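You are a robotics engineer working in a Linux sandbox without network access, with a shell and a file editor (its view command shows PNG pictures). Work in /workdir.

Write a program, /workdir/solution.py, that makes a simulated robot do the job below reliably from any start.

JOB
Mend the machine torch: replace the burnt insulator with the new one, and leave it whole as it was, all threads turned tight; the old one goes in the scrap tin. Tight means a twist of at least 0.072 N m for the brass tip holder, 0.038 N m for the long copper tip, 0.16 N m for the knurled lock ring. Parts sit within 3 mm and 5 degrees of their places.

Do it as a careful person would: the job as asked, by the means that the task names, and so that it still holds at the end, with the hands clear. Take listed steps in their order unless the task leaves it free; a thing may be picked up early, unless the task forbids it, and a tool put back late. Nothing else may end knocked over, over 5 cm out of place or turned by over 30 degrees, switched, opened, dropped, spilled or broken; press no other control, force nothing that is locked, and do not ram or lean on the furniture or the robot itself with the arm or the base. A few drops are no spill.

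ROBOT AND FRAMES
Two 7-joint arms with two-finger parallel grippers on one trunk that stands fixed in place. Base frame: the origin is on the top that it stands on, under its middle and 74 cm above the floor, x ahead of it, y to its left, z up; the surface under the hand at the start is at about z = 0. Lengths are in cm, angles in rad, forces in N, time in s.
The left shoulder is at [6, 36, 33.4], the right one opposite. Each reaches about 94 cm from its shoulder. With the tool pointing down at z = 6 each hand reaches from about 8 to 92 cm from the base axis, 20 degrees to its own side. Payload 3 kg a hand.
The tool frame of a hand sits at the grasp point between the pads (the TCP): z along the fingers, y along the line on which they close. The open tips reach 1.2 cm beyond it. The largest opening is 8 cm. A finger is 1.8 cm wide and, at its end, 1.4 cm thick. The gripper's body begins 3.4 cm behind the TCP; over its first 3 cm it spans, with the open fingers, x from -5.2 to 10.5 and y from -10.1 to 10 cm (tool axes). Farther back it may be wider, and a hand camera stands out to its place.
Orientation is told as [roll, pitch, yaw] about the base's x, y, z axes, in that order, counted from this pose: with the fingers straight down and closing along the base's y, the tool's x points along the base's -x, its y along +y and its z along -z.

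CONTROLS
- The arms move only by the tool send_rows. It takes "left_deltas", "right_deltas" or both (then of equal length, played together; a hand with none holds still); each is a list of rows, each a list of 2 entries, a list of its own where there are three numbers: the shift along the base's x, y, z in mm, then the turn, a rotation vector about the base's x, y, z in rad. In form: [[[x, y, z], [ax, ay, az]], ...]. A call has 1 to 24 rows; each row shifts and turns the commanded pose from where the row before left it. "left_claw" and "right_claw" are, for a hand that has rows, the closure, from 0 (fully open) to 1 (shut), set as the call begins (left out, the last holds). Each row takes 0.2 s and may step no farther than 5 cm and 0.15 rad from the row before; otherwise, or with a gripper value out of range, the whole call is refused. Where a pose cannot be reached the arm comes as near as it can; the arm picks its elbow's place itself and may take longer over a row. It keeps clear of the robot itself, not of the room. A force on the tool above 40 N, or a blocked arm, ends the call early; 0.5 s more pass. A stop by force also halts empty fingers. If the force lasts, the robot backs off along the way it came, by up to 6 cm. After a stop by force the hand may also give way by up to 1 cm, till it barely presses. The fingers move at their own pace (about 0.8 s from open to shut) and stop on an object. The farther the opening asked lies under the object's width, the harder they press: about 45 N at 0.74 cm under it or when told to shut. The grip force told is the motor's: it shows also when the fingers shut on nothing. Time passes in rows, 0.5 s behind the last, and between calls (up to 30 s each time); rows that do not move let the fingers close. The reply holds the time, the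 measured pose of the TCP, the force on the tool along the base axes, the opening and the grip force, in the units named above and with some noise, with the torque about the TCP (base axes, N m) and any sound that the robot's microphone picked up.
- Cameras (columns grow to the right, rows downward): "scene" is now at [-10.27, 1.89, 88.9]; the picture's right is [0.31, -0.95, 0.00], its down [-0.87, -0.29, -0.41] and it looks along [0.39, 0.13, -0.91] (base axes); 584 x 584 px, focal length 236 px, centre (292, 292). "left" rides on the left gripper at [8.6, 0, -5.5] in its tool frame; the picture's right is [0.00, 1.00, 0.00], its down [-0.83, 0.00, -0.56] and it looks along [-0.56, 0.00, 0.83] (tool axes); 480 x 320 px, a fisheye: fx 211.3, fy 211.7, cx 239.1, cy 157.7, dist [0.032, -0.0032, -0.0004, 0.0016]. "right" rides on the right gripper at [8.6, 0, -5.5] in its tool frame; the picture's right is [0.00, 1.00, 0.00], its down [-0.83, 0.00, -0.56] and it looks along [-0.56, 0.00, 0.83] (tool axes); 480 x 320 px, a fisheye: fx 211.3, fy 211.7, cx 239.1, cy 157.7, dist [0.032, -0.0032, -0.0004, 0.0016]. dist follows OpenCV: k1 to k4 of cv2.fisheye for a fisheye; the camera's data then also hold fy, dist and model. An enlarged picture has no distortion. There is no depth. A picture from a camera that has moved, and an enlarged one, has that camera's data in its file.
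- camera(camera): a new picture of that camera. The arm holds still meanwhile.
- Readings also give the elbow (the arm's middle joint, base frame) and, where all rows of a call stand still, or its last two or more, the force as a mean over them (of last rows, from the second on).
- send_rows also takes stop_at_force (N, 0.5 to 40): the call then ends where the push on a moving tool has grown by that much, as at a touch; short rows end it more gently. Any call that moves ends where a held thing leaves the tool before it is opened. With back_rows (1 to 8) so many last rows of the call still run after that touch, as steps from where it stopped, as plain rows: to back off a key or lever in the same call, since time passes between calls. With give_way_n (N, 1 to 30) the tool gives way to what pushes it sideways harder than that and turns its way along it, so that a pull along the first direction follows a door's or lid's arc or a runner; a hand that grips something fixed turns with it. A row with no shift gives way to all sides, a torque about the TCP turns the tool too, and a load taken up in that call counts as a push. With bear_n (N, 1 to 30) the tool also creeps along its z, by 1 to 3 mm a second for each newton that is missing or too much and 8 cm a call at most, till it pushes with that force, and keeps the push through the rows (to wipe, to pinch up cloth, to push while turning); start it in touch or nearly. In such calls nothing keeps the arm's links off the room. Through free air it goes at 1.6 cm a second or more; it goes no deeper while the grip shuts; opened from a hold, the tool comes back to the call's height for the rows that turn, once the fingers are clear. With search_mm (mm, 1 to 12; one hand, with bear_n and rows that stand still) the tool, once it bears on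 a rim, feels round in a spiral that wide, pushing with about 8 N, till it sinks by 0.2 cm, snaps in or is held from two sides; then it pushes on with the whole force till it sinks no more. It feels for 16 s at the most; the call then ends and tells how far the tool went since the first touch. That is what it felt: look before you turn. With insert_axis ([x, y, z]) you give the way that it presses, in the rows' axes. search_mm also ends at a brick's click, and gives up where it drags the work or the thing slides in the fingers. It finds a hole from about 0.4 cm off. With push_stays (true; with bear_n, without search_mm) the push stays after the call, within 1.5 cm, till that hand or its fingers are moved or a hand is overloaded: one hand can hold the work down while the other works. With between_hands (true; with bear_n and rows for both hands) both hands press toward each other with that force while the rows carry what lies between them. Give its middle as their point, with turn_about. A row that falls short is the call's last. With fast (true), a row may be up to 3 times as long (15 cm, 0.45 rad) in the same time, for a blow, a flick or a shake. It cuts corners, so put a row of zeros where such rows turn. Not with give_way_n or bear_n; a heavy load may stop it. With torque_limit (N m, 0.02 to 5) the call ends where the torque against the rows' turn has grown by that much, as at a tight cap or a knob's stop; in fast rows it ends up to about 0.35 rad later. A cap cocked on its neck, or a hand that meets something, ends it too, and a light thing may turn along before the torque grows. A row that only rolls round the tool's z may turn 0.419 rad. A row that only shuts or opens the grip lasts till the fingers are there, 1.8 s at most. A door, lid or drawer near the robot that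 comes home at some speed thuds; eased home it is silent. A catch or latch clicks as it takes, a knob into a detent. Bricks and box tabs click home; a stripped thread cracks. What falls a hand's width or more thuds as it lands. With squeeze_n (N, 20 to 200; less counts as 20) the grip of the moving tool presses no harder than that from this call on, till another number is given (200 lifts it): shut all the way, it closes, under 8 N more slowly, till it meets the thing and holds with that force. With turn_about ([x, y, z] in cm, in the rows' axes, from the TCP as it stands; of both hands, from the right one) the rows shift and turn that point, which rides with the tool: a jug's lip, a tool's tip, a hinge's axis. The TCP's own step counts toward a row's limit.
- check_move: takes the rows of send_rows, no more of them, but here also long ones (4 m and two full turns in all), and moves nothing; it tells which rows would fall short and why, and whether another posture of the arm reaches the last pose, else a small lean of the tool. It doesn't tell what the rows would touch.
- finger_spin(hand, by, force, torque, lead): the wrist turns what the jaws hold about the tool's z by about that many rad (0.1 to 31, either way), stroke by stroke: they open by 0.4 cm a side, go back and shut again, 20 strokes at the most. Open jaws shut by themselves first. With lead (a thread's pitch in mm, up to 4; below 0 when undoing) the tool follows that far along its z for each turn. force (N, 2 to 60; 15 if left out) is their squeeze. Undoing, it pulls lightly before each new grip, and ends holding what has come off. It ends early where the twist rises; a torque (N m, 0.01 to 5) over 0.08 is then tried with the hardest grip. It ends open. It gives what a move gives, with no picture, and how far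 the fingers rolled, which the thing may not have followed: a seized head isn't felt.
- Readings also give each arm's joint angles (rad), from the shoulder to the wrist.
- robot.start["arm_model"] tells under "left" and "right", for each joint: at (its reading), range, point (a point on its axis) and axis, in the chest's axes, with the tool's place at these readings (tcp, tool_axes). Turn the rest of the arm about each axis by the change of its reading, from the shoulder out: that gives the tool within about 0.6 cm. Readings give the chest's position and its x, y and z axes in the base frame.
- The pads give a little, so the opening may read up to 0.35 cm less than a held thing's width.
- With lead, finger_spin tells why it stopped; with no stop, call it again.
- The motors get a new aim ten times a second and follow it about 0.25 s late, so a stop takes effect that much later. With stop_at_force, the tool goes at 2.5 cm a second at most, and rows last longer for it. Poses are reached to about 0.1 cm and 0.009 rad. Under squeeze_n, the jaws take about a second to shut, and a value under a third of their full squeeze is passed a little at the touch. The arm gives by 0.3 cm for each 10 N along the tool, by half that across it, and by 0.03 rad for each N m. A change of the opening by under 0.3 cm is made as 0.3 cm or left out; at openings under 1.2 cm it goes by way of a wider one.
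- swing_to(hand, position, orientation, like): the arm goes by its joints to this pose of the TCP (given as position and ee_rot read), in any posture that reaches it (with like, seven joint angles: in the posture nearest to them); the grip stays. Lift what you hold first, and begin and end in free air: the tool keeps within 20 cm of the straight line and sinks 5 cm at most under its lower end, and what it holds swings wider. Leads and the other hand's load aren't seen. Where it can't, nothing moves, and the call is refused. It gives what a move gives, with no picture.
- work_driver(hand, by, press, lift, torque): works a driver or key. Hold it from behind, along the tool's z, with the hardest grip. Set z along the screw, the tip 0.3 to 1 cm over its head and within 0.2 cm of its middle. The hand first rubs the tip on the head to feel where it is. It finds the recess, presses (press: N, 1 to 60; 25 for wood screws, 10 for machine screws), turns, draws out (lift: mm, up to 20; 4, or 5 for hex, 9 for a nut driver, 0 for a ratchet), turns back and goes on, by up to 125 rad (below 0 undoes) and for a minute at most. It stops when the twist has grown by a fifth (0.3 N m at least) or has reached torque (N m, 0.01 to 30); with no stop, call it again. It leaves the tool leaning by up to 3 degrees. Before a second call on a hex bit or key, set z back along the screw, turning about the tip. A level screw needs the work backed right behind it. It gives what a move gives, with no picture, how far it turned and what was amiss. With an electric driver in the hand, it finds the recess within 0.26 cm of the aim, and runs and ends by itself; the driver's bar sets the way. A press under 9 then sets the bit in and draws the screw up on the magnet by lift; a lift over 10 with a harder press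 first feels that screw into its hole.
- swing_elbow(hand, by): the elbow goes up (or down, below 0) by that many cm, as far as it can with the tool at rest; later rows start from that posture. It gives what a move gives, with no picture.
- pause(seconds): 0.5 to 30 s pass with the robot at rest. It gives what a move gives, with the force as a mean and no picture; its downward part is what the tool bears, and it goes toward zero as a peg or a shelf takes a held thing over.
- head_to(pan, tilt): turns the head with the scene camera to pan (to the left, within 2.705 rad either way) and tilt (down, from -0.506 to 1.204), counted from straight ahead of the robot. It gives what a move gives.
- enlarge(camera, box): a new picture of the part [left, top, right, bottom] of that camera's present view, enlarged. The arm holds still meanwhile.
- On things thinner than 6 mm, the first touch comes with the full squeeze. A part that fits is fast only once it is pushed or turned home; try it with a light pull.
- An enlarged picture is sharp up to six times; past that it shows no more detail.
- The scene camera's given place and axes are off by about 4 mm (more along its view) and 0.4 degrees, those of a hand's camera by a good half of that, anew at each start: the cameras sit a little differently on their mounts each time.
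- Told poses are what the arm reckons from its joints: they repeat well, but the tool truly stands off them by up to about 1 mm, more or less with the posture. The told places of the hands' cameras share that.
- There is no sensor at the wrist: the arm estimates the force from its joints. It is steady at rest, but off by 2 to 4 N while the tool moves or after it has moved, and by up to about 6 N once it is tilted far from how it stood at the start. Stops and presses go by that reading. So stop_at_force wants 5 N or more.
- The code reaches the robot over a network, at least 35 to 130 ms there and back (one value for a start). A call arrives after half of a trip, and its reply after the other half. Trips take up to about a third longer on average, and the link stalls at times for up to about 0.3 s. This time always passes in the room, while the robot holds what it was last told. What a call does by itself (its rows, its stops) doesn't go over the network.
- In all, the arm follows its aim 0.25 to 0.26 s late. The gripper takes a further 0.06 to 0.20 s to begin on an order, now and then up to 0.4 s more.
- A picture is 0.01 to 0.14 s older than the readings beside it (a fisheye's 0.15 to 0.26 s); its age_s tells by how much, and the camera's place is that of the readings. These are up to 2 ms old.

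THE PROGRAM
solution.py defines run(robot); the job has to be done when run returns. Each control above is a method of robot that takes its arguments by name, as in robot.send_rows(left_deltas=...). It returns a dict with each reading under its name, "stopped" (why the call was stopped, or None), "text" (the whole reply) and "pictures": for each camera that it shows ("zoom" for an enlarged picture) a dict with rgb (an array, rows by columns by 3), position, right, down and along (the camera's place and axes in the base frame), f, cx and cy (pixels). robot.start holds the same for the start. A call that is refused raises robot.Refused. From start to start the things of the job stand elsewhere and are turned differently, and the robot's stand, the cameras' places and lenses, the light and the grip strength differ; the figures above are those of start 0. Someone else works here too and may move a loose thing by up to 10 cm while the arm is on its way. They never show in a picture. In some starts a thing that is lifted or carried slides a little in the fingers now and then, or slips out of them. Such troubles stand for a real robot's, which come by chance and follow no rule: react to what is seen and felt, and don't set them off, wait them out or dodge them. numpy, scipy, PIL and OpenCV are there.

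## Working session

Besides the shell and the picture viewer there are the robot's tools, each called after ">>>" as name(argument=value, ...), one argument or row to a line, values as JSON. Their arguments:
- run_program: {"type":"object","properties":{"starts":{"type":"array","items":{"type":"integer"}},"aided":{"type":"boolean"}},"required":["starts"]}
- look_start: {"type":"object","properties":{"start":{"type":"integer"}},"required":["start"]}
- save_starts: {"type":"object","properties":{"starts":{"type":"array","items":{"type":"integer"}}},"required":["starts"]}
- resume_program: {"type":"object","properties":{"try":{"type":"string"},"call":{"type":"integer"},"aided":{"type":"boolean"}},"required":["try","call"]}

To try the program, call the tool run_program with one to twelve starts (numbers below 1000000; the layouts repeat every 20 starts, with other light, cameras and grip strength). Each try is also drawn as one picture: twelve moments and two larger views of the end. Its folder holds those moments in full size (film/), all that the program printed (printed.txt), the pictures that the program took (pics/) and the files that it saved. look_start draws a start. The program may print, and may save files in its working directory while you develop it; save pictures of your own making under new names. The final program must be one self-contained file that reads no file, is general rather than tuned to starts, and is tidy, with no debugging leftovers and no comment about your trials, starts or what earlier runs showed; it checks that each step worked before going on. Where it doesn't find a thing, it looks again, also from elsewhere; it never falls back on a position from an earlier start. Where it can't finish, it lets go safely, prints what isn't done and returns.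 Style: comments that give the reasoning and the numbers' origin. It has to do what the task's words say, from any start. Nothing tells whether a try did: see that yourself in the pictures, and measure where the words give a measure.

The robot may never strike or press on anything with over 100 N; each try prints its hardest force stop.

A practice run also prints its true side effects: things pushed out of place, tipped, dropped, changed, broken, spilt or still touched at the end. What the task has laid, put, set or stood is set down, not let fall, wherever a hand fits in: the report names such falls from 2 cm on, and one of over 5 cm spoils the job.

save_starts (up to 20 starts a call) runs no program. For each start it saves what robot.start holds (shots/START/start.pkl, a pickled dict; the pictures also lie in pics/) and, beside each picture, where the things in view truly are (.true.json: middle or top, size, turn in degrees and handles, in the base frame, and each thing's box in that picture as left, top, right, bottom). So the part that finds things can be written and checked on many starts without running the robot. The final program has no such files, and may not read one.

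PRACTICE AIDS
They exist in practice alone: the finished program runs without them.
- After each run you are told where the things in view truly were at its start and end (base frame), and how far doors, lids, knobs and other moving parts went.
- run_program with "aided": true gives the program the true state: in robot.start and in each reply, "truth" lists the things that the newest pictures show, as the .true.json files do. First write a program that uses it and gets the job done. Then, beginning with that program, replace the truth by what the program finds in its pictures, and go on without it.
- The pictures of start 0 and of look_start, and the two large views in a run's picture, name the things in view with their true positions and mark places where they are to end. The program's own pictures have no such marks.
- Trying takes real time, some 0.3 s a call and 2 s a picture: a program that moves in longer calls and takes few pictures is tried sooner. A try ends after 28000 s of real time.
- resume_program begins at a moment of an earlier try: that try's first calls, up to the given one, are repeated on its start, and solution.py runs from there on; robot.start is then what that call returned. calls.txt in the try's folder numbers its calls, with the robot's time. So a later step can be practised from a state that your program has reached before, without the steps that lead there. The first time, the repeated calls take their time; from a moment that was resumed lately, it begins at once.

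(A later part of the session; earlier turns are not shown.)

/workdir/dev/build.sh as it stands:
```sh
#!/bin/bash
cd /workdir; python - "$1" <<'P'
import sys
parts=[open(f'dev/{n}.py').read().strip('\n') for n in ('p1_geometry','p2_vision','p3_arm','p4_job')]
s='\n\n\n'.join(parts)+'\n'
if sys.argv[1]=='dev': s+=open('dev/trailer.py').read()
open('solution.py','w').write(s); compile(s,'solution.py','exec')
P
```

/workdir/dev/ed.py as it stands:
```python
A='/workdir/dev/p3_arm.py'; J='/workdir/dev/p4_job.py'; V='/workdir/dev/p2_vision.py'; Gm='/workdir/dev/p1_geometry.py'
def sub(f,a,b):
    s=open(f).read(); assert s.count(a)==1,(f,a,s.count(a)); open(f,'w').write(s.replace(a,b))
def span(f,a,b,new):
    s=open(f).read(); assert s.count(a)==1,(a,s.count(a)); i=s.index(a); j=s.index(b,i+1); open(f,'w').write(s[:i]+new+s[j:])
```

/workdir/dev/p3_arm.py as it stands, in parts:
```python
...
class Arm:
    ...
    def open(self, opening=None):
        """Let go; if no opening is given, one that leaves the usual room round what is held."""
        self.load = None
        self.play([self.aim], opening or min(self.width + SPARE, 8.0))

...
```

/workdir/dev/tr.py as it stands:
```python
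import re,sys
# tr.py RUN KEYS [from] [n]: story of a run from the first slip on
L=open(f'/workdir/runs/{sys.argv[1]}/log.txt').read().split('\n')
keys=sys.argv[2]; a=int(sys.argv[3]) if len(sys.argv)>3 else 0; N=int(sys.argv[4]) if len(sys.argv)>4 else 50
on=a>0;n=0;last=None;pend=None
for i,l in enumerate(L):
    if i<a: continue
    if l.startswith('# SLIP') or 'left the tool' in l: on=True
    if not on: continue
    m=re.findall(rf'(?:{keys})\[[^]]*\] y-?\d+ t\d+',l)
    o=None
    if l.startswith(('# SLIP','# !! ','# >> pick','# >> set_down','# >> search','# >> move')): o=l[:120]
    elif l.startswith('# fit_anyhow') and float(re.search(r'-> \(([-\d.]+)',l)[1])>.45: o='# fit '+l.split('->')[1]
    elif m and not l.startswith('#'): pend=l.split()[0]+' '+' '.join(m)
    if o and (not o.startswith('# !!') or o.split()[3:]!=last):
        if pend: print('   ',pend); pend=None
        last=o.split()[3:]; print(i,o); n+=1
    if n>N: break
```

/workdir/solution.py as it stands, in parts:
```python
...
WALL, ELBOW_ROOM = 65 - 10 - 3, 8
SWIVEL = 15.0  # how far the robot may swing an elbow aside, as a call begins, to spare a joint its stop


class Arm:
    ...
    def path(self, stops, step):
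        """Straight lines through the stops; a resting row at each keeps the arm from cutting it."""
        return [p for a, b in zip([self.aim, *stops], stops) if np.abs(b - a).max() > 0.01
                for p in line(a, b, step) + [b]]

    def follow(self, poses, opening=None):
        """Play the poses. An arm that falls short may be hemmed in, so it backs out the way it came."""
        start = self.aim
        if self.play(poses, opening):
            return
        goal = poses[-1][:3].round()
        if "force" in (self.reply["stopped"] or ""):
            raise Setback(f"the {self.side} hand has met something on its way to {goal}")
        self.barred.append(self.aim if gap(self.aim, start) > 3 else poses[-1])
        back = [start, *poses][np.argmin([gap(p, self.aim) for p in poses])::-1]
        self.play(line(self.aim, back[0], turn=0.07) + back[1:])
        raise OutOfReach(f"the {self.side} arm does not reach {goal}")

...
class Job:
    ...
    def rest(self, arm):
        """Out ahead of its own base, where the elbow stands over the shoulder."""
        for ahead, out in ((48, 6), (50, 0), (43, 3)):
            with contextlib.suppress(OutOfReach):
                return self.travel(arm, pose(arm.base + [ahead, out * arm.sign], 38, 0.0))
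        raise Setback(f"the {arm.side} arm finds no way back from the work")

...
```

```bash
cd /workdir && for r in 64 84 68 28; do echo == $r; grep -n "SLIP burnt" runs/047_start$r/log.txt | head -2; n=$(grep -n -m1 "SLIP burnt" runs/047_start$r/log.txt | cut -d: -f1); python dev/tr.py 047_start$r 'old' $((n-3)) 11 | cut -c1-120; done; echo; for r in runs/04[2-7]_*; do if grep -q "SLIP burnt" $r/log.txt; then echo -n "$r "; fi; done
```

```text
== 64
307:# SLIP burnt insulator [26.3 26.6 11.   0.9  0. ]
    230 old[26.3,26.6,10.1] y-99 t0
306 # SLIP burnt insulator [26.3 26.6 11.   0.9  0. ]
    231 old[26.3,26.6,0.9] y-99 t0
309 # !! set_down Setback the burnt insulator has slipped out of the fingers
336 # >> search burnt
348 # fit  (0.81,[26.43,26.63,0.4],[0.0,0.0,1.0],burnt)
356 # >> pick r new L[16.52,5.32,1.4,2.63,0.0]
375 # SLIP new insulator [21.2  5.8 15.   3.2  0. ]
378 # !! put_on Setback the new insulator has slipped out of the fingers
411 # >> search new
424 # fit  (0.89,[21.76,6.09,0.0],[0.0,0.0,1.0],new)
428 # >> pick r new L[21.76,6.09,1.4,-0.36,0.0]
463 # >> pick r gas L[40.0,-23.0,1.45,-0.16,0.0]
499 # >> pick r tip L[19.0,12.0,1.5,0.65,0.0]
== 84
378:# SLIP burnt insulator [26.3 26.2 15.   0.9  0. ]
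    282 old[26.3,26.3,14.1] y-99 t0
377 # SLIP burnt insulator [26.3 26.2 15.   0.9  0. ]
    283 old[26.3,26.3,0.9] y-100 t0
380 # !! scrap Setback the burnt insulator has slipped out of the fingers
403 # >> search burnt
424 # fit  (0.81,[26.55,26.25,0.4],[0.0,0.0,1.0],burnt)
432 # >> pick r new L[16.06,4.96,1.4,2.77,0.0]
451 # SLIP new insulator [16.3  5.  15.   4.3  0. ]
454 # !! put_on Setback the new insulator has slipped out of the fingers
483 # >> search new
492 # fit  (0.89,[16.4,5.1,0.0],[0.0,0.0,1.0],new)
498 # >> pick r new L[16.4,5.1,1.4,2.76,0.0]
531 # >> move gas r
536 # >> pick r gas ([34.84,-2.94,1.59,0.98,0.35]) (1.60,2.10)
== 68
390:# SLIP burnt insulator [33.5 13.7 15.   1.4  0. ]
389 # SLIP burnt insulator [33.5 13.7 15.   1.4  0. ]
392 # !! scrap Setback the burnt insulator has slipped out of the fingers
    303 old[33.9,15.5,0.5] y-62 t0
415 # >> search burnt
428 # fit  (0.83,[33.96,15.29,0.0],[0.0,0.0,1.0],burnt)
435 # >> move burnt r
508 # !! scrap Setback the right hand cannot get at the burnt insulator
534 # >> search burnt
543 # fit  (0.83,[33.94,15.28,0.0],[0.0,0.0,1.0],burnt)
548 # >> move burnt r
621 # !! scrap Setback the right hand cannot get at the burnt insulator
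649 # >> search burnt
658 # fit  (0.84,[34.0,15.28,0.0],[0.0,0.0,1.0],burnt)
== 28
320:# SLIP burnt insulator [34.1 15.5 15.   1.5 -0. ]
319 # SLIP burnt insulator [34.1 15.5 15.   1.5 -0. ]
322 # !! scrap Setback the burnt insulator has slipped out of the fingers
    257 old[35.5,15.0,0.9] y-92 t26
347 # >> search burnt
360 # fit  (0.46,[35.94,14.9,0.0],[0.0,0.0,1.0],burnt)
375 # fit  (0.46,[35.93,14.89,0.0],[0.0,0.0,1.0],burnt)
384 # fit  (0.46,[35.43,14.61,1.0],[0.0,0.0,1.0],burnt)
487 # fit  (0.46,[35.76,14.74,0.0],[0.0,0.0,1.0],burnt)
543 # fit  (0.46,[35.43,14.96,0.0],[0.0,0.0,1.0],burnt)
555 # fit  (0.47,[35.34,14.36,1.0],[0.0,0.0,1.0],burnt)
584 # >> move burnt r
623 # >> pick r burnt ([35.34,14.36,2.9,4.05,0.0]) (1.60,2.10)
    386 old[36.1,14.8,1.2] y-94 t6
637 # !! pick Setback the fingers do not find the burnt insulator

runs/042_start18 runs/042_start26 runs/042_start33 runs/042_start9 runs/045_start48 runs/045_start49 runs/045_start55 runs/045_start56 runs/045_start58 runs/047_start18 runs/047_start19 runs/047_start28 runs/047_start38 runs/047_start48 runs/047_start64 runs/047_start68 runs/047_start84 
```

```bash
cd /workdir && python - <<'E'
import sys; sys.path.insert(0,'/workdir/dev')
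from ed import *
sub(A,'''SWIVEL = 15.0  # how far the robot may swing an elbow aside, as a call begins, to spare a joint its stop
''','''# As a call begins, the robot may swing the elbow aside to spare a joint its stop later on.
SWIVEL = 15.0  # half a radian of the upper arm is allowed for that
''')
sub(A,'''        """Play the poses. An arm that falls short may be hemmed in, so it backs out the way it came."""
''','''        """Play the poses. An arm that falls short may be hemmed in, so it backs out the way it came.
        Later ways avoid the pose where it stuck, or the goal if it never got going."""
''')
sub(J,'''        """Out ahead of its own base, where the elbow stands over the shoulder."""
''','''        """Out ahead of its own base, where the elbow stands over the shoulder; any of three places will do."""
''')
E
mv dev/tweak.py dev/tweak_slips.py; rm -rf dev/__pycache__; mkdir -p dev/v11 && cp dev/p?_*.py dev/v11/; dev/build.sh; wc -l solution.py; awk 'length>115' solution.py | wc -l; grep -n -i "open(\|pickle\|truth\|print(\|trial\|start [0-9]\|debug\|sys\.\|sleep" solution.py | grep -v "arm.open\|def open"; python -m pyflakes solution.py 2>&1 | head; md5sum solution.py
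```

```text
1462 solution.py
0
1460:            print(f"Stopped, as {setback}. Not done: {', '.join(name for name, *_ in steps[k:])}.")
1462:    print("The torch is mended and tight, and the burnt insulator is in the tin.")
python3.13: No module named pyflakes
e1de19f6afd4a6d9bc2c809863591c88  solution.py
```

>>> run_program(
  starts=[100],
)

```text
start 100: the program ran to its end; ended at 1074 s after 549 calls; force stops 0; side effects: none; picture: runs/048_start100/film.png
truly, at the start (base frame, cm): new insulator middle [19.9, -12.7, 0.5], turned 115.0 degrees; long copper nozzle middle [32.0, -2.0, 9.8], turned -90.0 degrees; long copper tip middle [32.0, -2.0, 12.5], turned -90.0 degrees; knurled lock ring middle [32.0, -2.0, 5.4], turned -90.0 degrees; scrap tin top [37.6, 26.0, 0.4], turned -59.0 degrees; torch leaflet middle [52.7, -10.3, 13.3], turned -73.0 degrees; scrap tin middle [37.6, 26.0, 1.5], turned -59.0 degrees; mug middle [66.0, 46.0, 4.8], turned 50.0 degrees
truly, at the end (base frame, cm): new insulator middle [32.0, -2.1, 7.5], turned 43.0 degrees; gas diffuser middle [32.0, -2.1, 8.8], turned -114.0 degrees; long copper nozzle middle [32.0, -2.0, 9.8], turned 179.0 degrees; brass tip holder middle [32.0, -2.0, 10.7], turned 169.0 degrees; knurled lock ring middle [32.0, -2.0, 5.4], turned -127.0 degrees; burnt insulator middle [37.9, 25.9, 0.9], turned -38.0 degrees; scrap tin top [37.6, 26.0, 0.4], turned -59.0 degrees; mug middle [66.0, 46.0, 4.8], turned 50.0 degrees; torch leaflet middle [52.7, -10.3, 13.3], turned -73.0 degrees; scrap tin middle [37.6, 26.0, 1.5], turned -59.0 degrees
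The torch is mended and tight, and the burnt insulator is in the tin.
```

View /workdir/runs/048_start100/film.png

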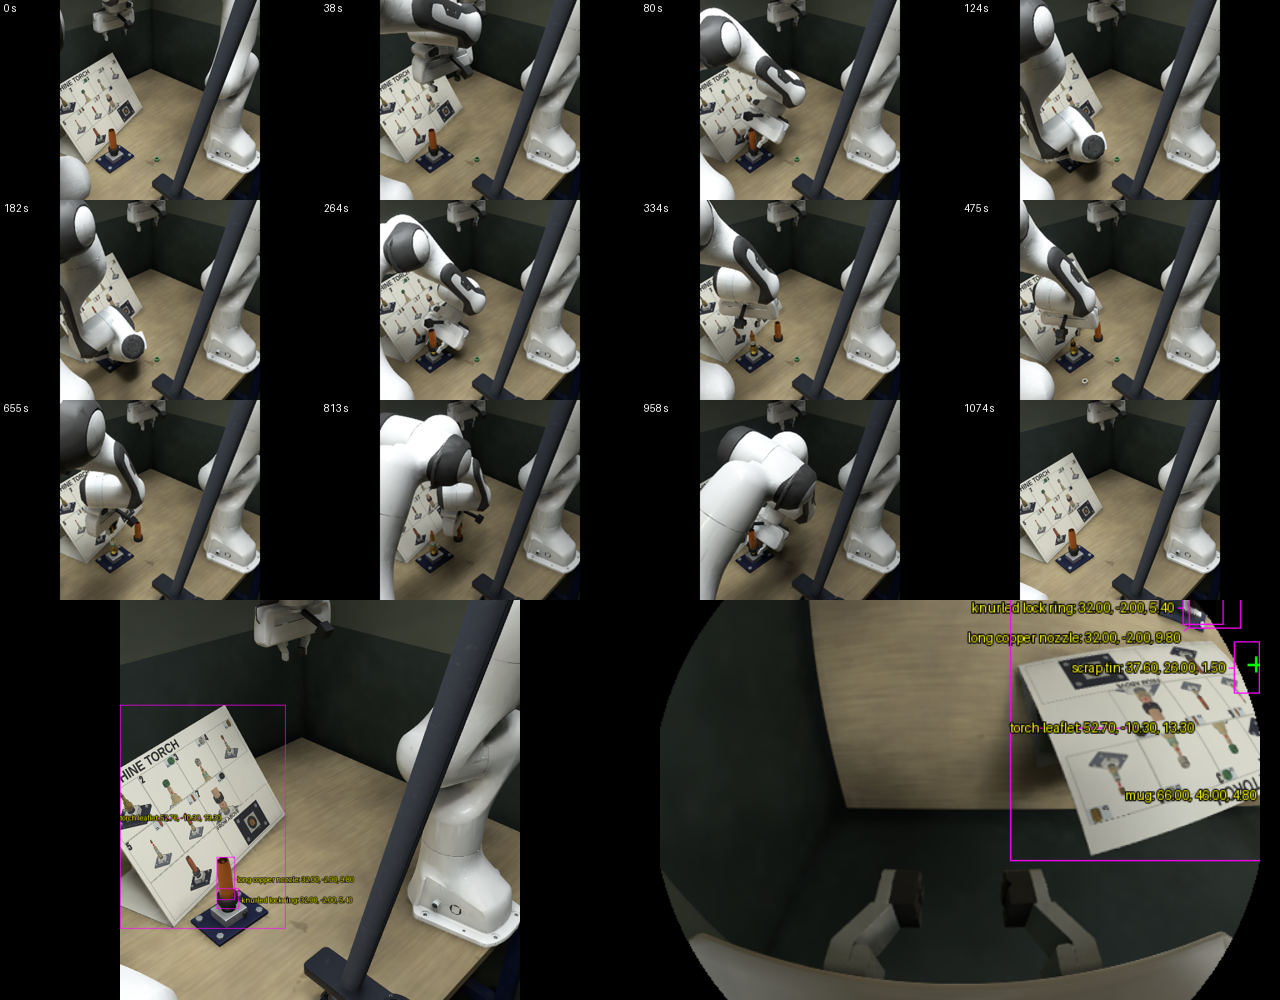

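```bash
cd /workdir; ls runs/048_start100 runs/048_start100/film; ls runs/048_start100/pics | tail -8; tail -3 runs/048_start100/calls.txt
```

```text
runs/048_start100:
calls.txt
film
film.png
pics
printed.txt
solution.py

runs/048_start100/film:
00_0s.png
01_38s.png
02_80s.png
03_124s.png
04_182s.png
05_264s.png
06_334s.png
07_475s.png
08_655s.png
09_813s.png
10_958s.png
11_1074s.png
457_zoom.json
457_zoom.png
468_zoom.json
468_zoom.png
487_zoom.json
487_zoom.png
601_zoom.json
601_zoom.png
547 1069.4 s swing_elbow
548 1069.8 s check_move
549 1073.4 s send_rows
```

>>> run_program(
  starts=[101,102,103,104,105,106,107,108,109,110,111,112],
)

```text
start 101: the program ran to its end; ended at 960 s after 478 calls; force stops 0; side effects: none; picture: runs/049_start101/film.png
truly, at the start (base frame, cm): new insulator middle [40.5, -11.5, 0.5], turned 62.0 degrees; long copper nozzle middle [32.0, -12.0, 9.8], turned -90.0 degrees; long copper tip middle [32.0, -12.0, 12.5], turned -90.0 degrees; knurled lock ring middle [32.0, -12.0, 5.4], turned -90.0 degrees; scrap tin top [44.1, 7.7, 0.4], turned -56.0 degrees; torch leaflet middle [56.8, -24.0, 13.3], turned -96.0 degrees; scrap tin middle [44.1, 7.7, 1.5], turned -56.0 degrees
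truly, at the end (base frame, cm): new insulator middle [32.0, -12.0, 7.5], turned 130.0 degrees; gas diffuser middle [32.0, -12.0, 8.8], turned 179.0 degrees; long copper nozzle middle [32.0, -12.0, 9.8], turned -178.0 degrees; long copper tip middle [32.0, -12.0, 12.5], turned 169.0 degrees; knurled lock ring middle [32.0, -12.0, 5.4], turned -175.0 degrees; burnt insulator middle [44.0, 7.2, 0.9], turned -29.0 degrees; scrap tin top [44.1, 7.7, 0.4], turned -56.0 degrees; torch leaflet middle [56.8, -24.0, 13.3], turned -96.0 degrees; mug middle [66.0, 36.0, 4.8], turned 50.0 degrees
The torch is mended and tight, and the burnt insulator is in the tin.

start 102: the program ran to its end; ended at 1021 s after 522 calls; force stops 0; side effects: none; picture: runs/049_start102/film.png
truly, at the start (base frame, cm): new insulator middle [11.0, -12.4, 0.5], turned 93.0 degrees; long copper nozzle middle [27.0, -7.0, 9.8], turned -90.0 degrees; long copper tip middle [27.0, -7.0, 12.5], turned -90.0 degrees; knurled lock ring middle [27.0, -7.0, 5.4], turned -90.0 degrees; scrap tin top [31.2, 7.7, 0.4], turned -104.0 degrees; torch leaflet middle [55.0, -14.9, 13.3], turned -79.0 degrees; scrap tin middle [31.2, 7.7, 1.5], turned -104.0 degrees; mug middle [61.0, 41.0, 4.8], turned 50.0 degrees
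truly, at the end (base frame, cm): new insulator middle [27.0, -7.0, 7.5], turned -151.0 degrees; gas diffuser middle [27.0, -7.0, 8.8], turned 179.0 degrees; long copper nozzle middle [27.0, -7.0, 9.8], turned -180.0 degrees; brass tip holder middle [27.0, -7.0, 10.7], turned 167.0 degrees; long copper tip middle [27.0, -7.0, 12.5], turned 167.0 degrees; knurled lock ring middle [27.0, -7.0, 5.4], turned -176.0 degrees; burnt insulator middle [31.0, 7.8, 0.9], turned -76.0 degrees; scrap tin top [31.2, 7.7, 0.4], turned -104.0 degrees; mug middle [61.0, 41.0, 4.8], turned 50.0 degrees; torch leaflet middle [55.0, -14.9, 13.3], turned -79.0 degrees
The torch is mended and tight, and the burnt insulator is in the tin.

start 103: the program ran to its end; ended at 1002 s after 500 calls; force stops 0; side effects: none; picture: runs/049_start103/film.png
truly, at the start (base frame, cm): new insulator middle [37.3, -1.1, 0.5], turned 19.0 degrees; long copper nozzle middle [32.0, -12.0, 9.8], turned -90.0 degrees; long copper tip middle [32.0, -12.0, 12.5], turned -90.0 degrees; knurled lock ring middle [32.0, -12.0, 5.4], turned -90.0 degrees; scrap tin top [25.8, 12.4, 0.4], turned -96.0 degrees; torch leaflet middle [56.1, -7.7, 13.3], turned -100.0 degrees; mug middle [66.0, 36.0, 4.8], turned 50.0 degrees; scrap tin middle [25.8, 12.4, 1.5], turned -96.0 degrees
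truly, at the end (base frame, cm): new insulator middle [32.0, -12.0, 7.5], turned 14.0 degrees; long copper nozzle middle [32.0, -12.0, 9.8], turned 180.0 degrees; long copper tip middle [32.0, -12.0, 12.5], turned 166.0 degrees; knurled lock ring middle [32.0, -12.0, 5.4], turned -176.0 degrees; burnt insulator middle [25.8, 12.7, 0.9], turned 165.0 degrees; scrap tin top [25.8, 12.4, 0.4], turned -96.0 degrees; mug middle [66.0, 36.0, 4.8], turned 50.0 degrees
The torch is mended and tight, and the burnt insulator is in the tin.

start 104: the program ran to its end; ended at 1050 s after 558 calls; force stops 0; side effects: none; picture: runs/049_start104/film.png
truly, at the start (base frame, cm): new insulator middle [16.3, 5.0, 0.5], turned 64.0 degrees; long copper nozzle middle [32.0, 8.0, 9.8], turned -90.0 degrees; long copper tip middle [32.0, 8.0, 12.5], turned -90.0 degrees; knurled lock ring middle [32.0, 8.0, 5.4], turned -90.0 degrees; scrap tin top [26.5, 26.5, 0.4], turned -70.0 degrees; torch leaflet middle [55.2, 3.8, 13.3], turned -93.0 degrees; mug middle [66.0, 56.0, 4.8], turned 50.0 degrees; scrap tin middle [26.5, 26.5, 1.5], turned -70.0 degrees
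truly, at the end (base frame, cm): new insulator middle [32.1, 8.0, 7.5], turned -119.0 degrees; long copper nozzle middle [32.0, 8.0, 9.8], turned 180.0 degrees; knurled lock ring middle [32.0, 8.0, 5.4], turned -172.0 degrees; burnt insulator middle [26.2, 26.4, 0.9], turned -99.0 degrees; scrap tin top [26.5, 26.5, 0.4], turned -70.0 degrees; mug middle [66.0, 56.0, 4.8], turned 50.0 degrees
The torch is mended and tight, and the burnt insulator is in the tin.

start 105: the program ran to its end; ended at 1188 s after 652 calls; force stops 0; side effects: none; picture: runs/049_start105/film.png
truly, at the start (base frame, cm): new insulator middle [31.3, -17.6, 0.5], turned 144.0 degrees; long copper nozzle middle [27.0, -7.0, 9.8], turned -90.0 degrees; long copper tip middle [27.0, -7.0, 12.5], turned -90.0 degrees; knurled lock ring middle [27.0, -7.0, 5.4], turned -90.0 degrees; scrap tin top [18.3, 18.1, 0.4], turned -86.0 degrees; torch leaflet middle [53.9, -4.5, 13.3], turned -77.0 degrees; mug middle [61.0, 41.0, 4.8], turned 50.0 degrees
truly, at the end (base frame, cm): new insulator middle [27.0, -7.1, 7.5], turned 99.0 degrees; gas diffuser middle [27.0, -7.0, 8.8], turned 179.0 degrees; long copper nozzle middle [27.0, -7.0, 9.8], turned 98.0 degrees; brass tip holder middle [27.0, -7.0, 10.7], turned 167.0 degrees; knurled lock ring middle [27.0, -7.0, 5.4], turned 94.0 degrees; burnt insulator middle [18.3, 18.2, 0.9], turned -50.0 degrees; scrap tin top [18.3, 18.1, 0.4], turned -86.0 degrees; mug middle [61.0, 41.0, 4.8], turned 50.0 degrees
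The torch is mended and tight, and the burnt insulator is in the tin.

start 106: the program ran to its end; ended at 1326 s after 808 calls; force stops 0; side effects: none; picture: runs/049_start106/film.png
truly, at the start (base frame, cm): new insulator middle [32.1, -21.9, 0.5], turned -70.0 degrees; long copper nozzle middle [27.0, -12.0, 9.8], turned -90.0 degrees; long copper tip middle [27.0, -12.0, 12.5], turned -90.0 degrees; knurled lock ring middle [27.0, -12.0, 5.4], turned -90.0 degrees; scrap tin top [22.7, 15.4, 0.4], turned -107.0 degrees; torch leaflet middle [57.3, -9.0, 13.3], turned -94.0 degrees
truly, at the end (base frame, cm): new insulator middle [27.0, -12.0, 7.5], turned -131.0 degrees; long copper nozzle middle [27.0, -12.0, 9.8], turned -178.0 degrees; long copper tip middle [27.0, -12.0, 12.5], turned 44.0 degrees; knurled lock ring middle [27.0, -12.0, 5.4], turned -144.0 degrees; burnt insulator middle [22.7, 15.6, 0.9], turned 23.0 degrees; scrap tin top [22.7, 15.4, 0.4], turned -107.0 degrees; mug middle [61.0, 36.0, 4.8], turned 50.0 degrees; torch leaflet middle [57.3, -9.0, 13.3], turned -94.0 degrees
The torch is mended and tight, and the burnt insulator is in the tin.

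start 107: the program ran to its end; ended at 1072 s after 551 calls; force stops 0; side effects: none; picture: runs/049_start107/film.png
truly, at the start (base frame, cm): new insulator middle [18.2, -18.4, 0.5], turned -144.0 degrees; long copper nozzle middle [32.0, -2.0, 9.8], turned -90.0 degrees; long copper tip middle [32.0, -2.0, 12.5], turned -90.0 degrees; knurled lock ring middle [32.0, -2.0, 5.4], turned -90.0 degrees; scrap tin top [32.6, 27.9, 0.4], turned -87.0 degrees; mug middle [66.0, 46.0, 4.8], turned 50.0 degrees; torch leaflet middle [55.9, -0.6, 13.3], turned -91.0 degrees; scrap tin middle [32.6, 27.9, 1.5], turned -87.0 degrees
truly, at the end (base frame, cm): new insulator middle [32.0, -2.0, 7.5], turned -130.0 degrees; gas diffuser middle [32.0, -2.0, 8.8], turned 178.0 degrees; long copper nozzle middle [32.0, -2.0, 9.8], turned 179.0 degrees; brass tip holder middle [32.0, -2.0, 10.7], turned 176.0 degrees; knurled lock ring middle [32.0, -2.0, 5.4], turned -169.0 degrees; burnt insulator middle [32.7, 28.4, 0.9], turned -179.0 degrees; scrap tin top [32.6, 27.9, 0.4], turned -87.0 degrees; mug middle [66.0, 46.0, 4.8], turned 50.0 degrees
The torch is mended and tight, and the burnt insulator is in the tin.

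start 108: the program ran to its end; ended at 1073 s after 532 calls; force stops 0; side effects: none; picture: runs/049_start108/film.png
truly, at the start (base frame, cm): new insulator middle [33.6, -18.9, 0.5], turned 87.0 degrees; long copper nozzle middle [32.0, 8.0, 9.8], turned -90.0 degrees; long copper tip middle [32.0, 8.0, 12.5], turned -90.0 degrees; knurled lock ring middle [32.0, 8.0, 5.4], turned -90.0 degrees; scrap tin top [36.0, 23.0, 0.4], turned -121.0 degrees; mug middle [66.0, 56.0, 4.8], turned 50.0 degrees; torch leaflet middle [62.1, 13.0, 13.3], turned -102.0 degrees; scrap tin middle [36.0, 23.0, 1.5], turned -121.0 degrees
truly, at the end (base frame, cm): new insulator middle [32.0, 8.0, 7.5], turned 40.0 degrees; long copper nozzle middle [32.0, 8.0, 9.8], turned -177.0 degrees; knurled lock ring middle [32.0, 8.0, 5.4], turned -141.0 degrees; burnt insulator middle [36.2, 22.8, 0.9], turned -32.0 degrees; scrap tin top [36.0, 23.0, 0.4], turned -121.0 degrees; mug middle [66.0, 56.0, 4.8], turned 50.0 degrees; torch leaflet middle [62.1, 13.0, 13.3], turned -102.0 degrees
The torch is mended and tight, and the burnt insulator is in the tin.

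start 109: the program ran to its end; ended at 1002 s after 505 calls; force stops 0; side effects: none; picture: runs/049_start109/film.png
truly, at the start (base frame, cm): new insulator middle [28.9, -24.9, 0.5], turned -65.0 degrees; long copper nozzle middle [32.0, -2.0, 9.8], turned -90.0 degrees; long copper tip middle [32.0, -2.0, 12.5], turned -90.0 degrees; knurled lock ring middle [32.0, -2.0, 5.4], turned -90.0 degrees; scrap tin top [25.0, 20.4, 0.4], turned -106.0 degrees; torch leaflet middle [59.1, -7.3, 13.3], turned -78.0 degrees
truly, at the end (base frame, cm): new insulator middle [32.0, -2.0, 7.5], turned -66.0 degrees; long copper nozzle middle [32.0, -2.0, 9.8], turned 178.0 degrees; long copper tip middle [32.0, -2.0, 12.5], turned 176.0 degrees; knurled lock ring middle [32.0, -2.0, 5.4], turned -170.0 degrees; burnt insulator middle [25.3, 20.7, 0.9], turned -128.0 degrees; scrap tin top [25.0, 20.4, 0.4], turned -106.0 degrees; mug middle [66.0, 46.0, 4.8], turned 50.0 degrees
The torch is mended and tight, and the burnt insulator is in the tin.

start 110: the program ran to its end; ended at 1035 s after 504 calls; force stops 0; side effects: none; picture: runs/049_start110/film.png
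truly, at the start (base frame, cm): new insulator middle [19.6, -2.7, 0.5], turned -177.0 degrees; long copper nozzle middle [32.0, -2.0, 9.8], turned -90.0 degrees; long copper tip middle [32.0, -2.0, 12.5], turned -90.0 degrees; knurled lock ring middle [32.0, -2.0, 5.4], turned -90.0 degrees; scrap tin top [21.5, 15.8, 0.4], turned -111.0 degrees; torch leaflet middle [57.9, -0.1, 13.3], turned -94.0 degrees; mug middle [66.0, 46.0, 4.8], turned 50.0 degrees
truly, at the end (base frame, cm): new insulator middle [32.1, -2.0, 7.5], turned 100.0 degrees; long copper nozzle middle [32.0, -2.0, 9.8], turned 178.0 degrees; long copper tip middle [32.0, -2.0, 12.5], turned 175.0 degrees; knurled lock ring middle [32.0, -2.0, 5.4], turned -179.0 degrees; burnt insulator middle [21.7, 15.7, 0.9], turned 72.0 degrees; scrap tin top [21.5, 15.8, 0.4], turned -111.0 degrees; mug middle [66.0, 46.0, 4.8], turned 50.0 degrees
The torch is mended and tight, and the burnt insulator is in the tin.

start 111: the program ran to its end; ended at 1034 s after 506 calls; force stops 0; side effects: none; picture: runs/049_start111/film.png
truly, at the start (base frame, cm): new insulator middle [29.8, -18.3, 0.5], turned -86.0 degrees; long copper nozzle middle [32.0, -2.0, 9.8], turned -90.0 degrees; long copper tip middle [32.0, -2.0, 12.5], turned -90.0 degrees; knurled lock ring middle [32.0, -2.0, 5.4], turned -90.0 degrees; scrap tin top [22.0, 12.1, 0.4], turned -126.0 degrees; torch leaflet middle [59.6, -3.8, 13.3], turned -108.0 degrees; mug middle [66.0, 46.0, 4.8], turned 50.0 degrees
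truly, at the end (base frame, cm): new insulator middle [32.0, -2.0, 7.5], turned -129.0 degrees; long copper nozzle middle [32.0, -2.0, 9.8], turned 112.0 degrees; long copper tip middle [32.0, -2.0, 12.5], turned 173.0 degrees; knurled lock ring middle [32.0, -2.0, 5.4], turned 123.0 degrees; burnt insulator middle [22.1, 12.3, 0.9], turned -89.0 degrees; scrap tin top [22.0, 12.1, 0.4], turned -126.0 degrees; mug middle [66.0, 46.0, 4.8], turned 50.0 degrees
The torch is mended and tight, and the burnt insulator is in the tin.

start 112: the program ran to its end; ended at 1049 s after 557 calls; force stops 0; side effects: none; picture: runs/049_start112/film.png
truly, at the start (base frame, cm): new insulator middle [31.3, -15.3, 0.5], turned -176.0 degrees; long copper nozzle middle [27.0, -2.0, 9.8], turned -90.0 degrees; long copper tip middle [27.0, -2.0, 12.5], turned -90.0 degrees; knurled lock ring middle [27.0, -2.0, 5.4], turned -90.0 degrees; scrap tin top [28.6, 17.0, 0.4], turned -57.0 degrees; torch leaflet middle [55.3, -11.2, 13.3], turned -106.0 degrees
truly, at the end (base frame, cm): new insulator middle [27.0, -2.0, 7.5], turned 89.0 degrees; long copper nozzle middle [27.0, -2.0, 9.8], turned 180.0 degrees; long copper tip middle [27.0, -2.0, 12.5], turned 170.0 degrees; knurled lock ring middle [27.0, -2.0, 5.4], turned -170.0 degrees; burnt insulator middle [28.4, 17.2, 0.9], turned -129.0 degrees; scrap tin top [28.6, 17.0, 0.4], turned -57.0 degrees; mug middle [61.0, 46.0, 4.8], turned 50.0 degrees; torch leaflet middle [55.3, -11.2, 13.3], turned -106.0 degrees
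The torch is mended and tight, and the burnt insulator is in the tin.
```

```bash
cd /workdir; cat > dev/lastviews.py <<'E'
# lastviews.py OUT RUNGLOB...: for each try, the last three enlarged pictures at the torch (holder home, nozzle on, ring home)
import sys,glob,json,re,numpy as np
from PIL import Image,ImageDraw
runs=[r for g in sys.argv[2:] for r in sorted(glob.glob('/workdir/runs/'+g))]
S=200; cols=7; rows=(len(runs)+cols-1)//cols
im=Image.new('RGB',(cols*S,rows*2*S))
for k,r in enumerate(runs):
    z=sorted(glob.glob(r+'/pics/*_zoom.png'),key=lambda f:int(f.split('/')[-1].split('_')[0]))
    for j,f in enumerate((z[-4],z[-1])):
        p=Image.open(f).convert('RGB').resize((S,S)); a=np.asarray(p).astype(float); a=np.clip(a*120/a.mean(),0,255)
        p=Image.fromarray(a.astype('uint8')); ImageDraw.Draw(p).text((3,3),r.split('start')[1]+' '+f.split('/')[-1][:4],fill=(255,255,0))
        im.paste(p,((k%cols)*S,(k//cols*2+j)*S))
im.save(sys.argv[1])
E
python dev/lastviews.py /tmp/lv.png '048*' '049*'; for r in runs/049_start1{01,05,06}; do echo $r; ls $r/pics | grep png | sed 's/.png//' | tr '\n' ' '; echo; done
```

```text
runs/049_start101
000_left 000_right 000_scene 011_right 017_right 021_right 022_zoom 023_zoom 024_zoom 028_zoom 032_zoom 039_left 044_zoom 048_zoom 246_left 255_left 256_zoom 262_zoom 279_zoom 284_zoom 299_zoom 304_zoom 327_zoom 387_zoom 398_zoom 416_zoom 528_zoom 
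runs/049_start105
000_left 000_right 000_scene 010_right 015_right 020_right 021_zoom 022_zoom 023_zoom 026_zoom 030_zoom 037_left 042_zoom 046_zoom 291_zoom 295_zoom 298_zoom 302_left 303_zoom 304_zoom 305_zoom 306_zoom 307_zoom 308_zoom 309_zoom 313_left 314_zoom 315_zoom 316_zoom 317_zoom 327_zoom 336_right 346_right 347_zoom 356_zoom 372_zoom 389_zoom 394_zoom 409_zoom 415_zoom 438_zoom 498_zoom 509_zoom 569_zoom 586_zoom 708_zoom 
runs/049_start106
000_left 000_right 000_scene 012_right 019_right 023_right 024_zoom 025_zoom 026_zoom 027_zoom 029_zoom 030_zoom 034_right 035_zoom 036_zoom 038_zoom 044_right 045_zoom 046_zoom 047_zoom 052_zoom 057_zoom 064_left 068_zoom 073_zoom 405_zoom 414_right 424_right 425_zoom 432_zoom 448_zoom 464_zoom 469_zoom 487_zoom 492_zoom 516_zoom 576_zoom 587_zoom 604_zoom 868_zoom 
```

View /tmp/lv.png

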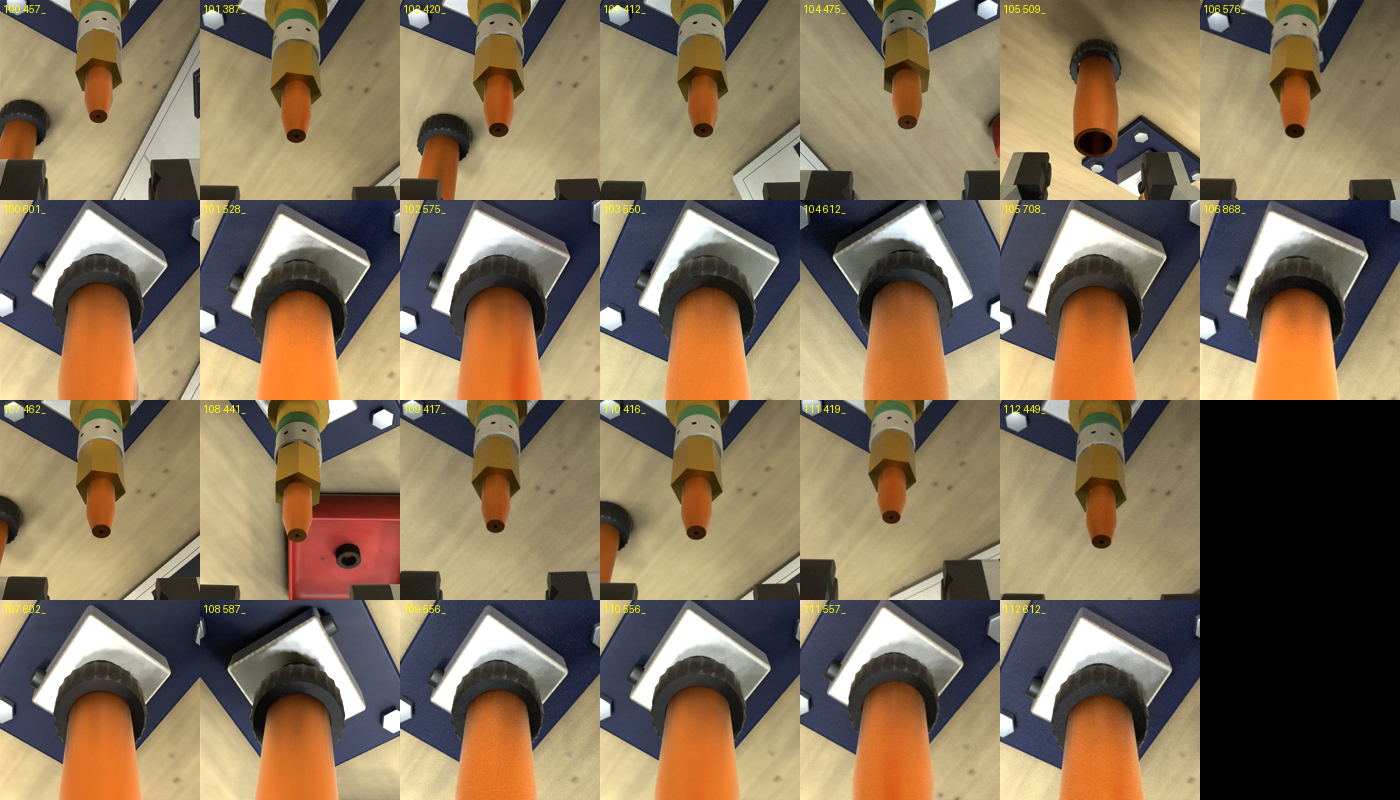

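```bash
cd /workdir && cat > dev/pm.py <<'E'
# pm.py OUT RUN cols size names...: montage of a try's pictures
import sys,glob,numpy as np
from PIL import Image,ImageDraw
out,run,cols,S=sys.argv[1],sys.argv[2],int(sys.argv[3]),int(sys.argv[4])
fs=[glob.glob(f'/workdir/runs/{run}/pics/{n}_*.png')[0] for n in sys.argv[5:]]
im=Image.new('RGB',(cols*S,((len(fs)+cols-1)//cols)*S))
for k,f in enumerate(fs):
    p=Image.open(f).convert('RGB'); p.thumbnail((S,S)); a=np.asarray(p).astype(float); p=Image.fromarray(np.clip(a*115/a.mean(),0,255).astype('uint8'))
    ImageDraw.Draw(p).text((3,3),f.split('/')[-1][:-4],fill=(255,255,0)); im.paste(p,((k%cols)*S,k//cols*S))
im.save(out)
E
python dev/pm.py /tmp/a.png 049_start105 6 220 291 302 305 317 327 347 372 498 509 569 586 708; python - <<'E'
import re
for run in ('049_start101','049_start105','049_start106'):
    L=[l.split() for l in open(f'/workdir/runs/{run}/calls.txt') if l[0].isdigit()]
    out=[];last=None;n=0
    for l in L:
        k=l[3]
        if k=='check_move' or k=='swing_elbow': continue
        if k!=last:
            if last=='send_rows' and n>14: out.append(f'{a}:{t0}s rows x{n}')
            last=k;n=0;a=l[0];t0=l[1]
        n+=1
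    print(run,out)
E
```

```text
049_start101 ['44:48.3s rows x145', '263:537.4s rows x17', '286:580.5s rows x53', '371:735.7s rows x101']
049_start105 ['43:47.2s rows x172', '369:659.8s rows x17', '393:705.0s rows x53', '459:827.7s rows x49', '535:961.0s rows x114']
049_start106 ['66:70.8s rows x260', '441:745.0s rows x17', '466:790.4s rows x53', '553:946.1s rows x250']
```

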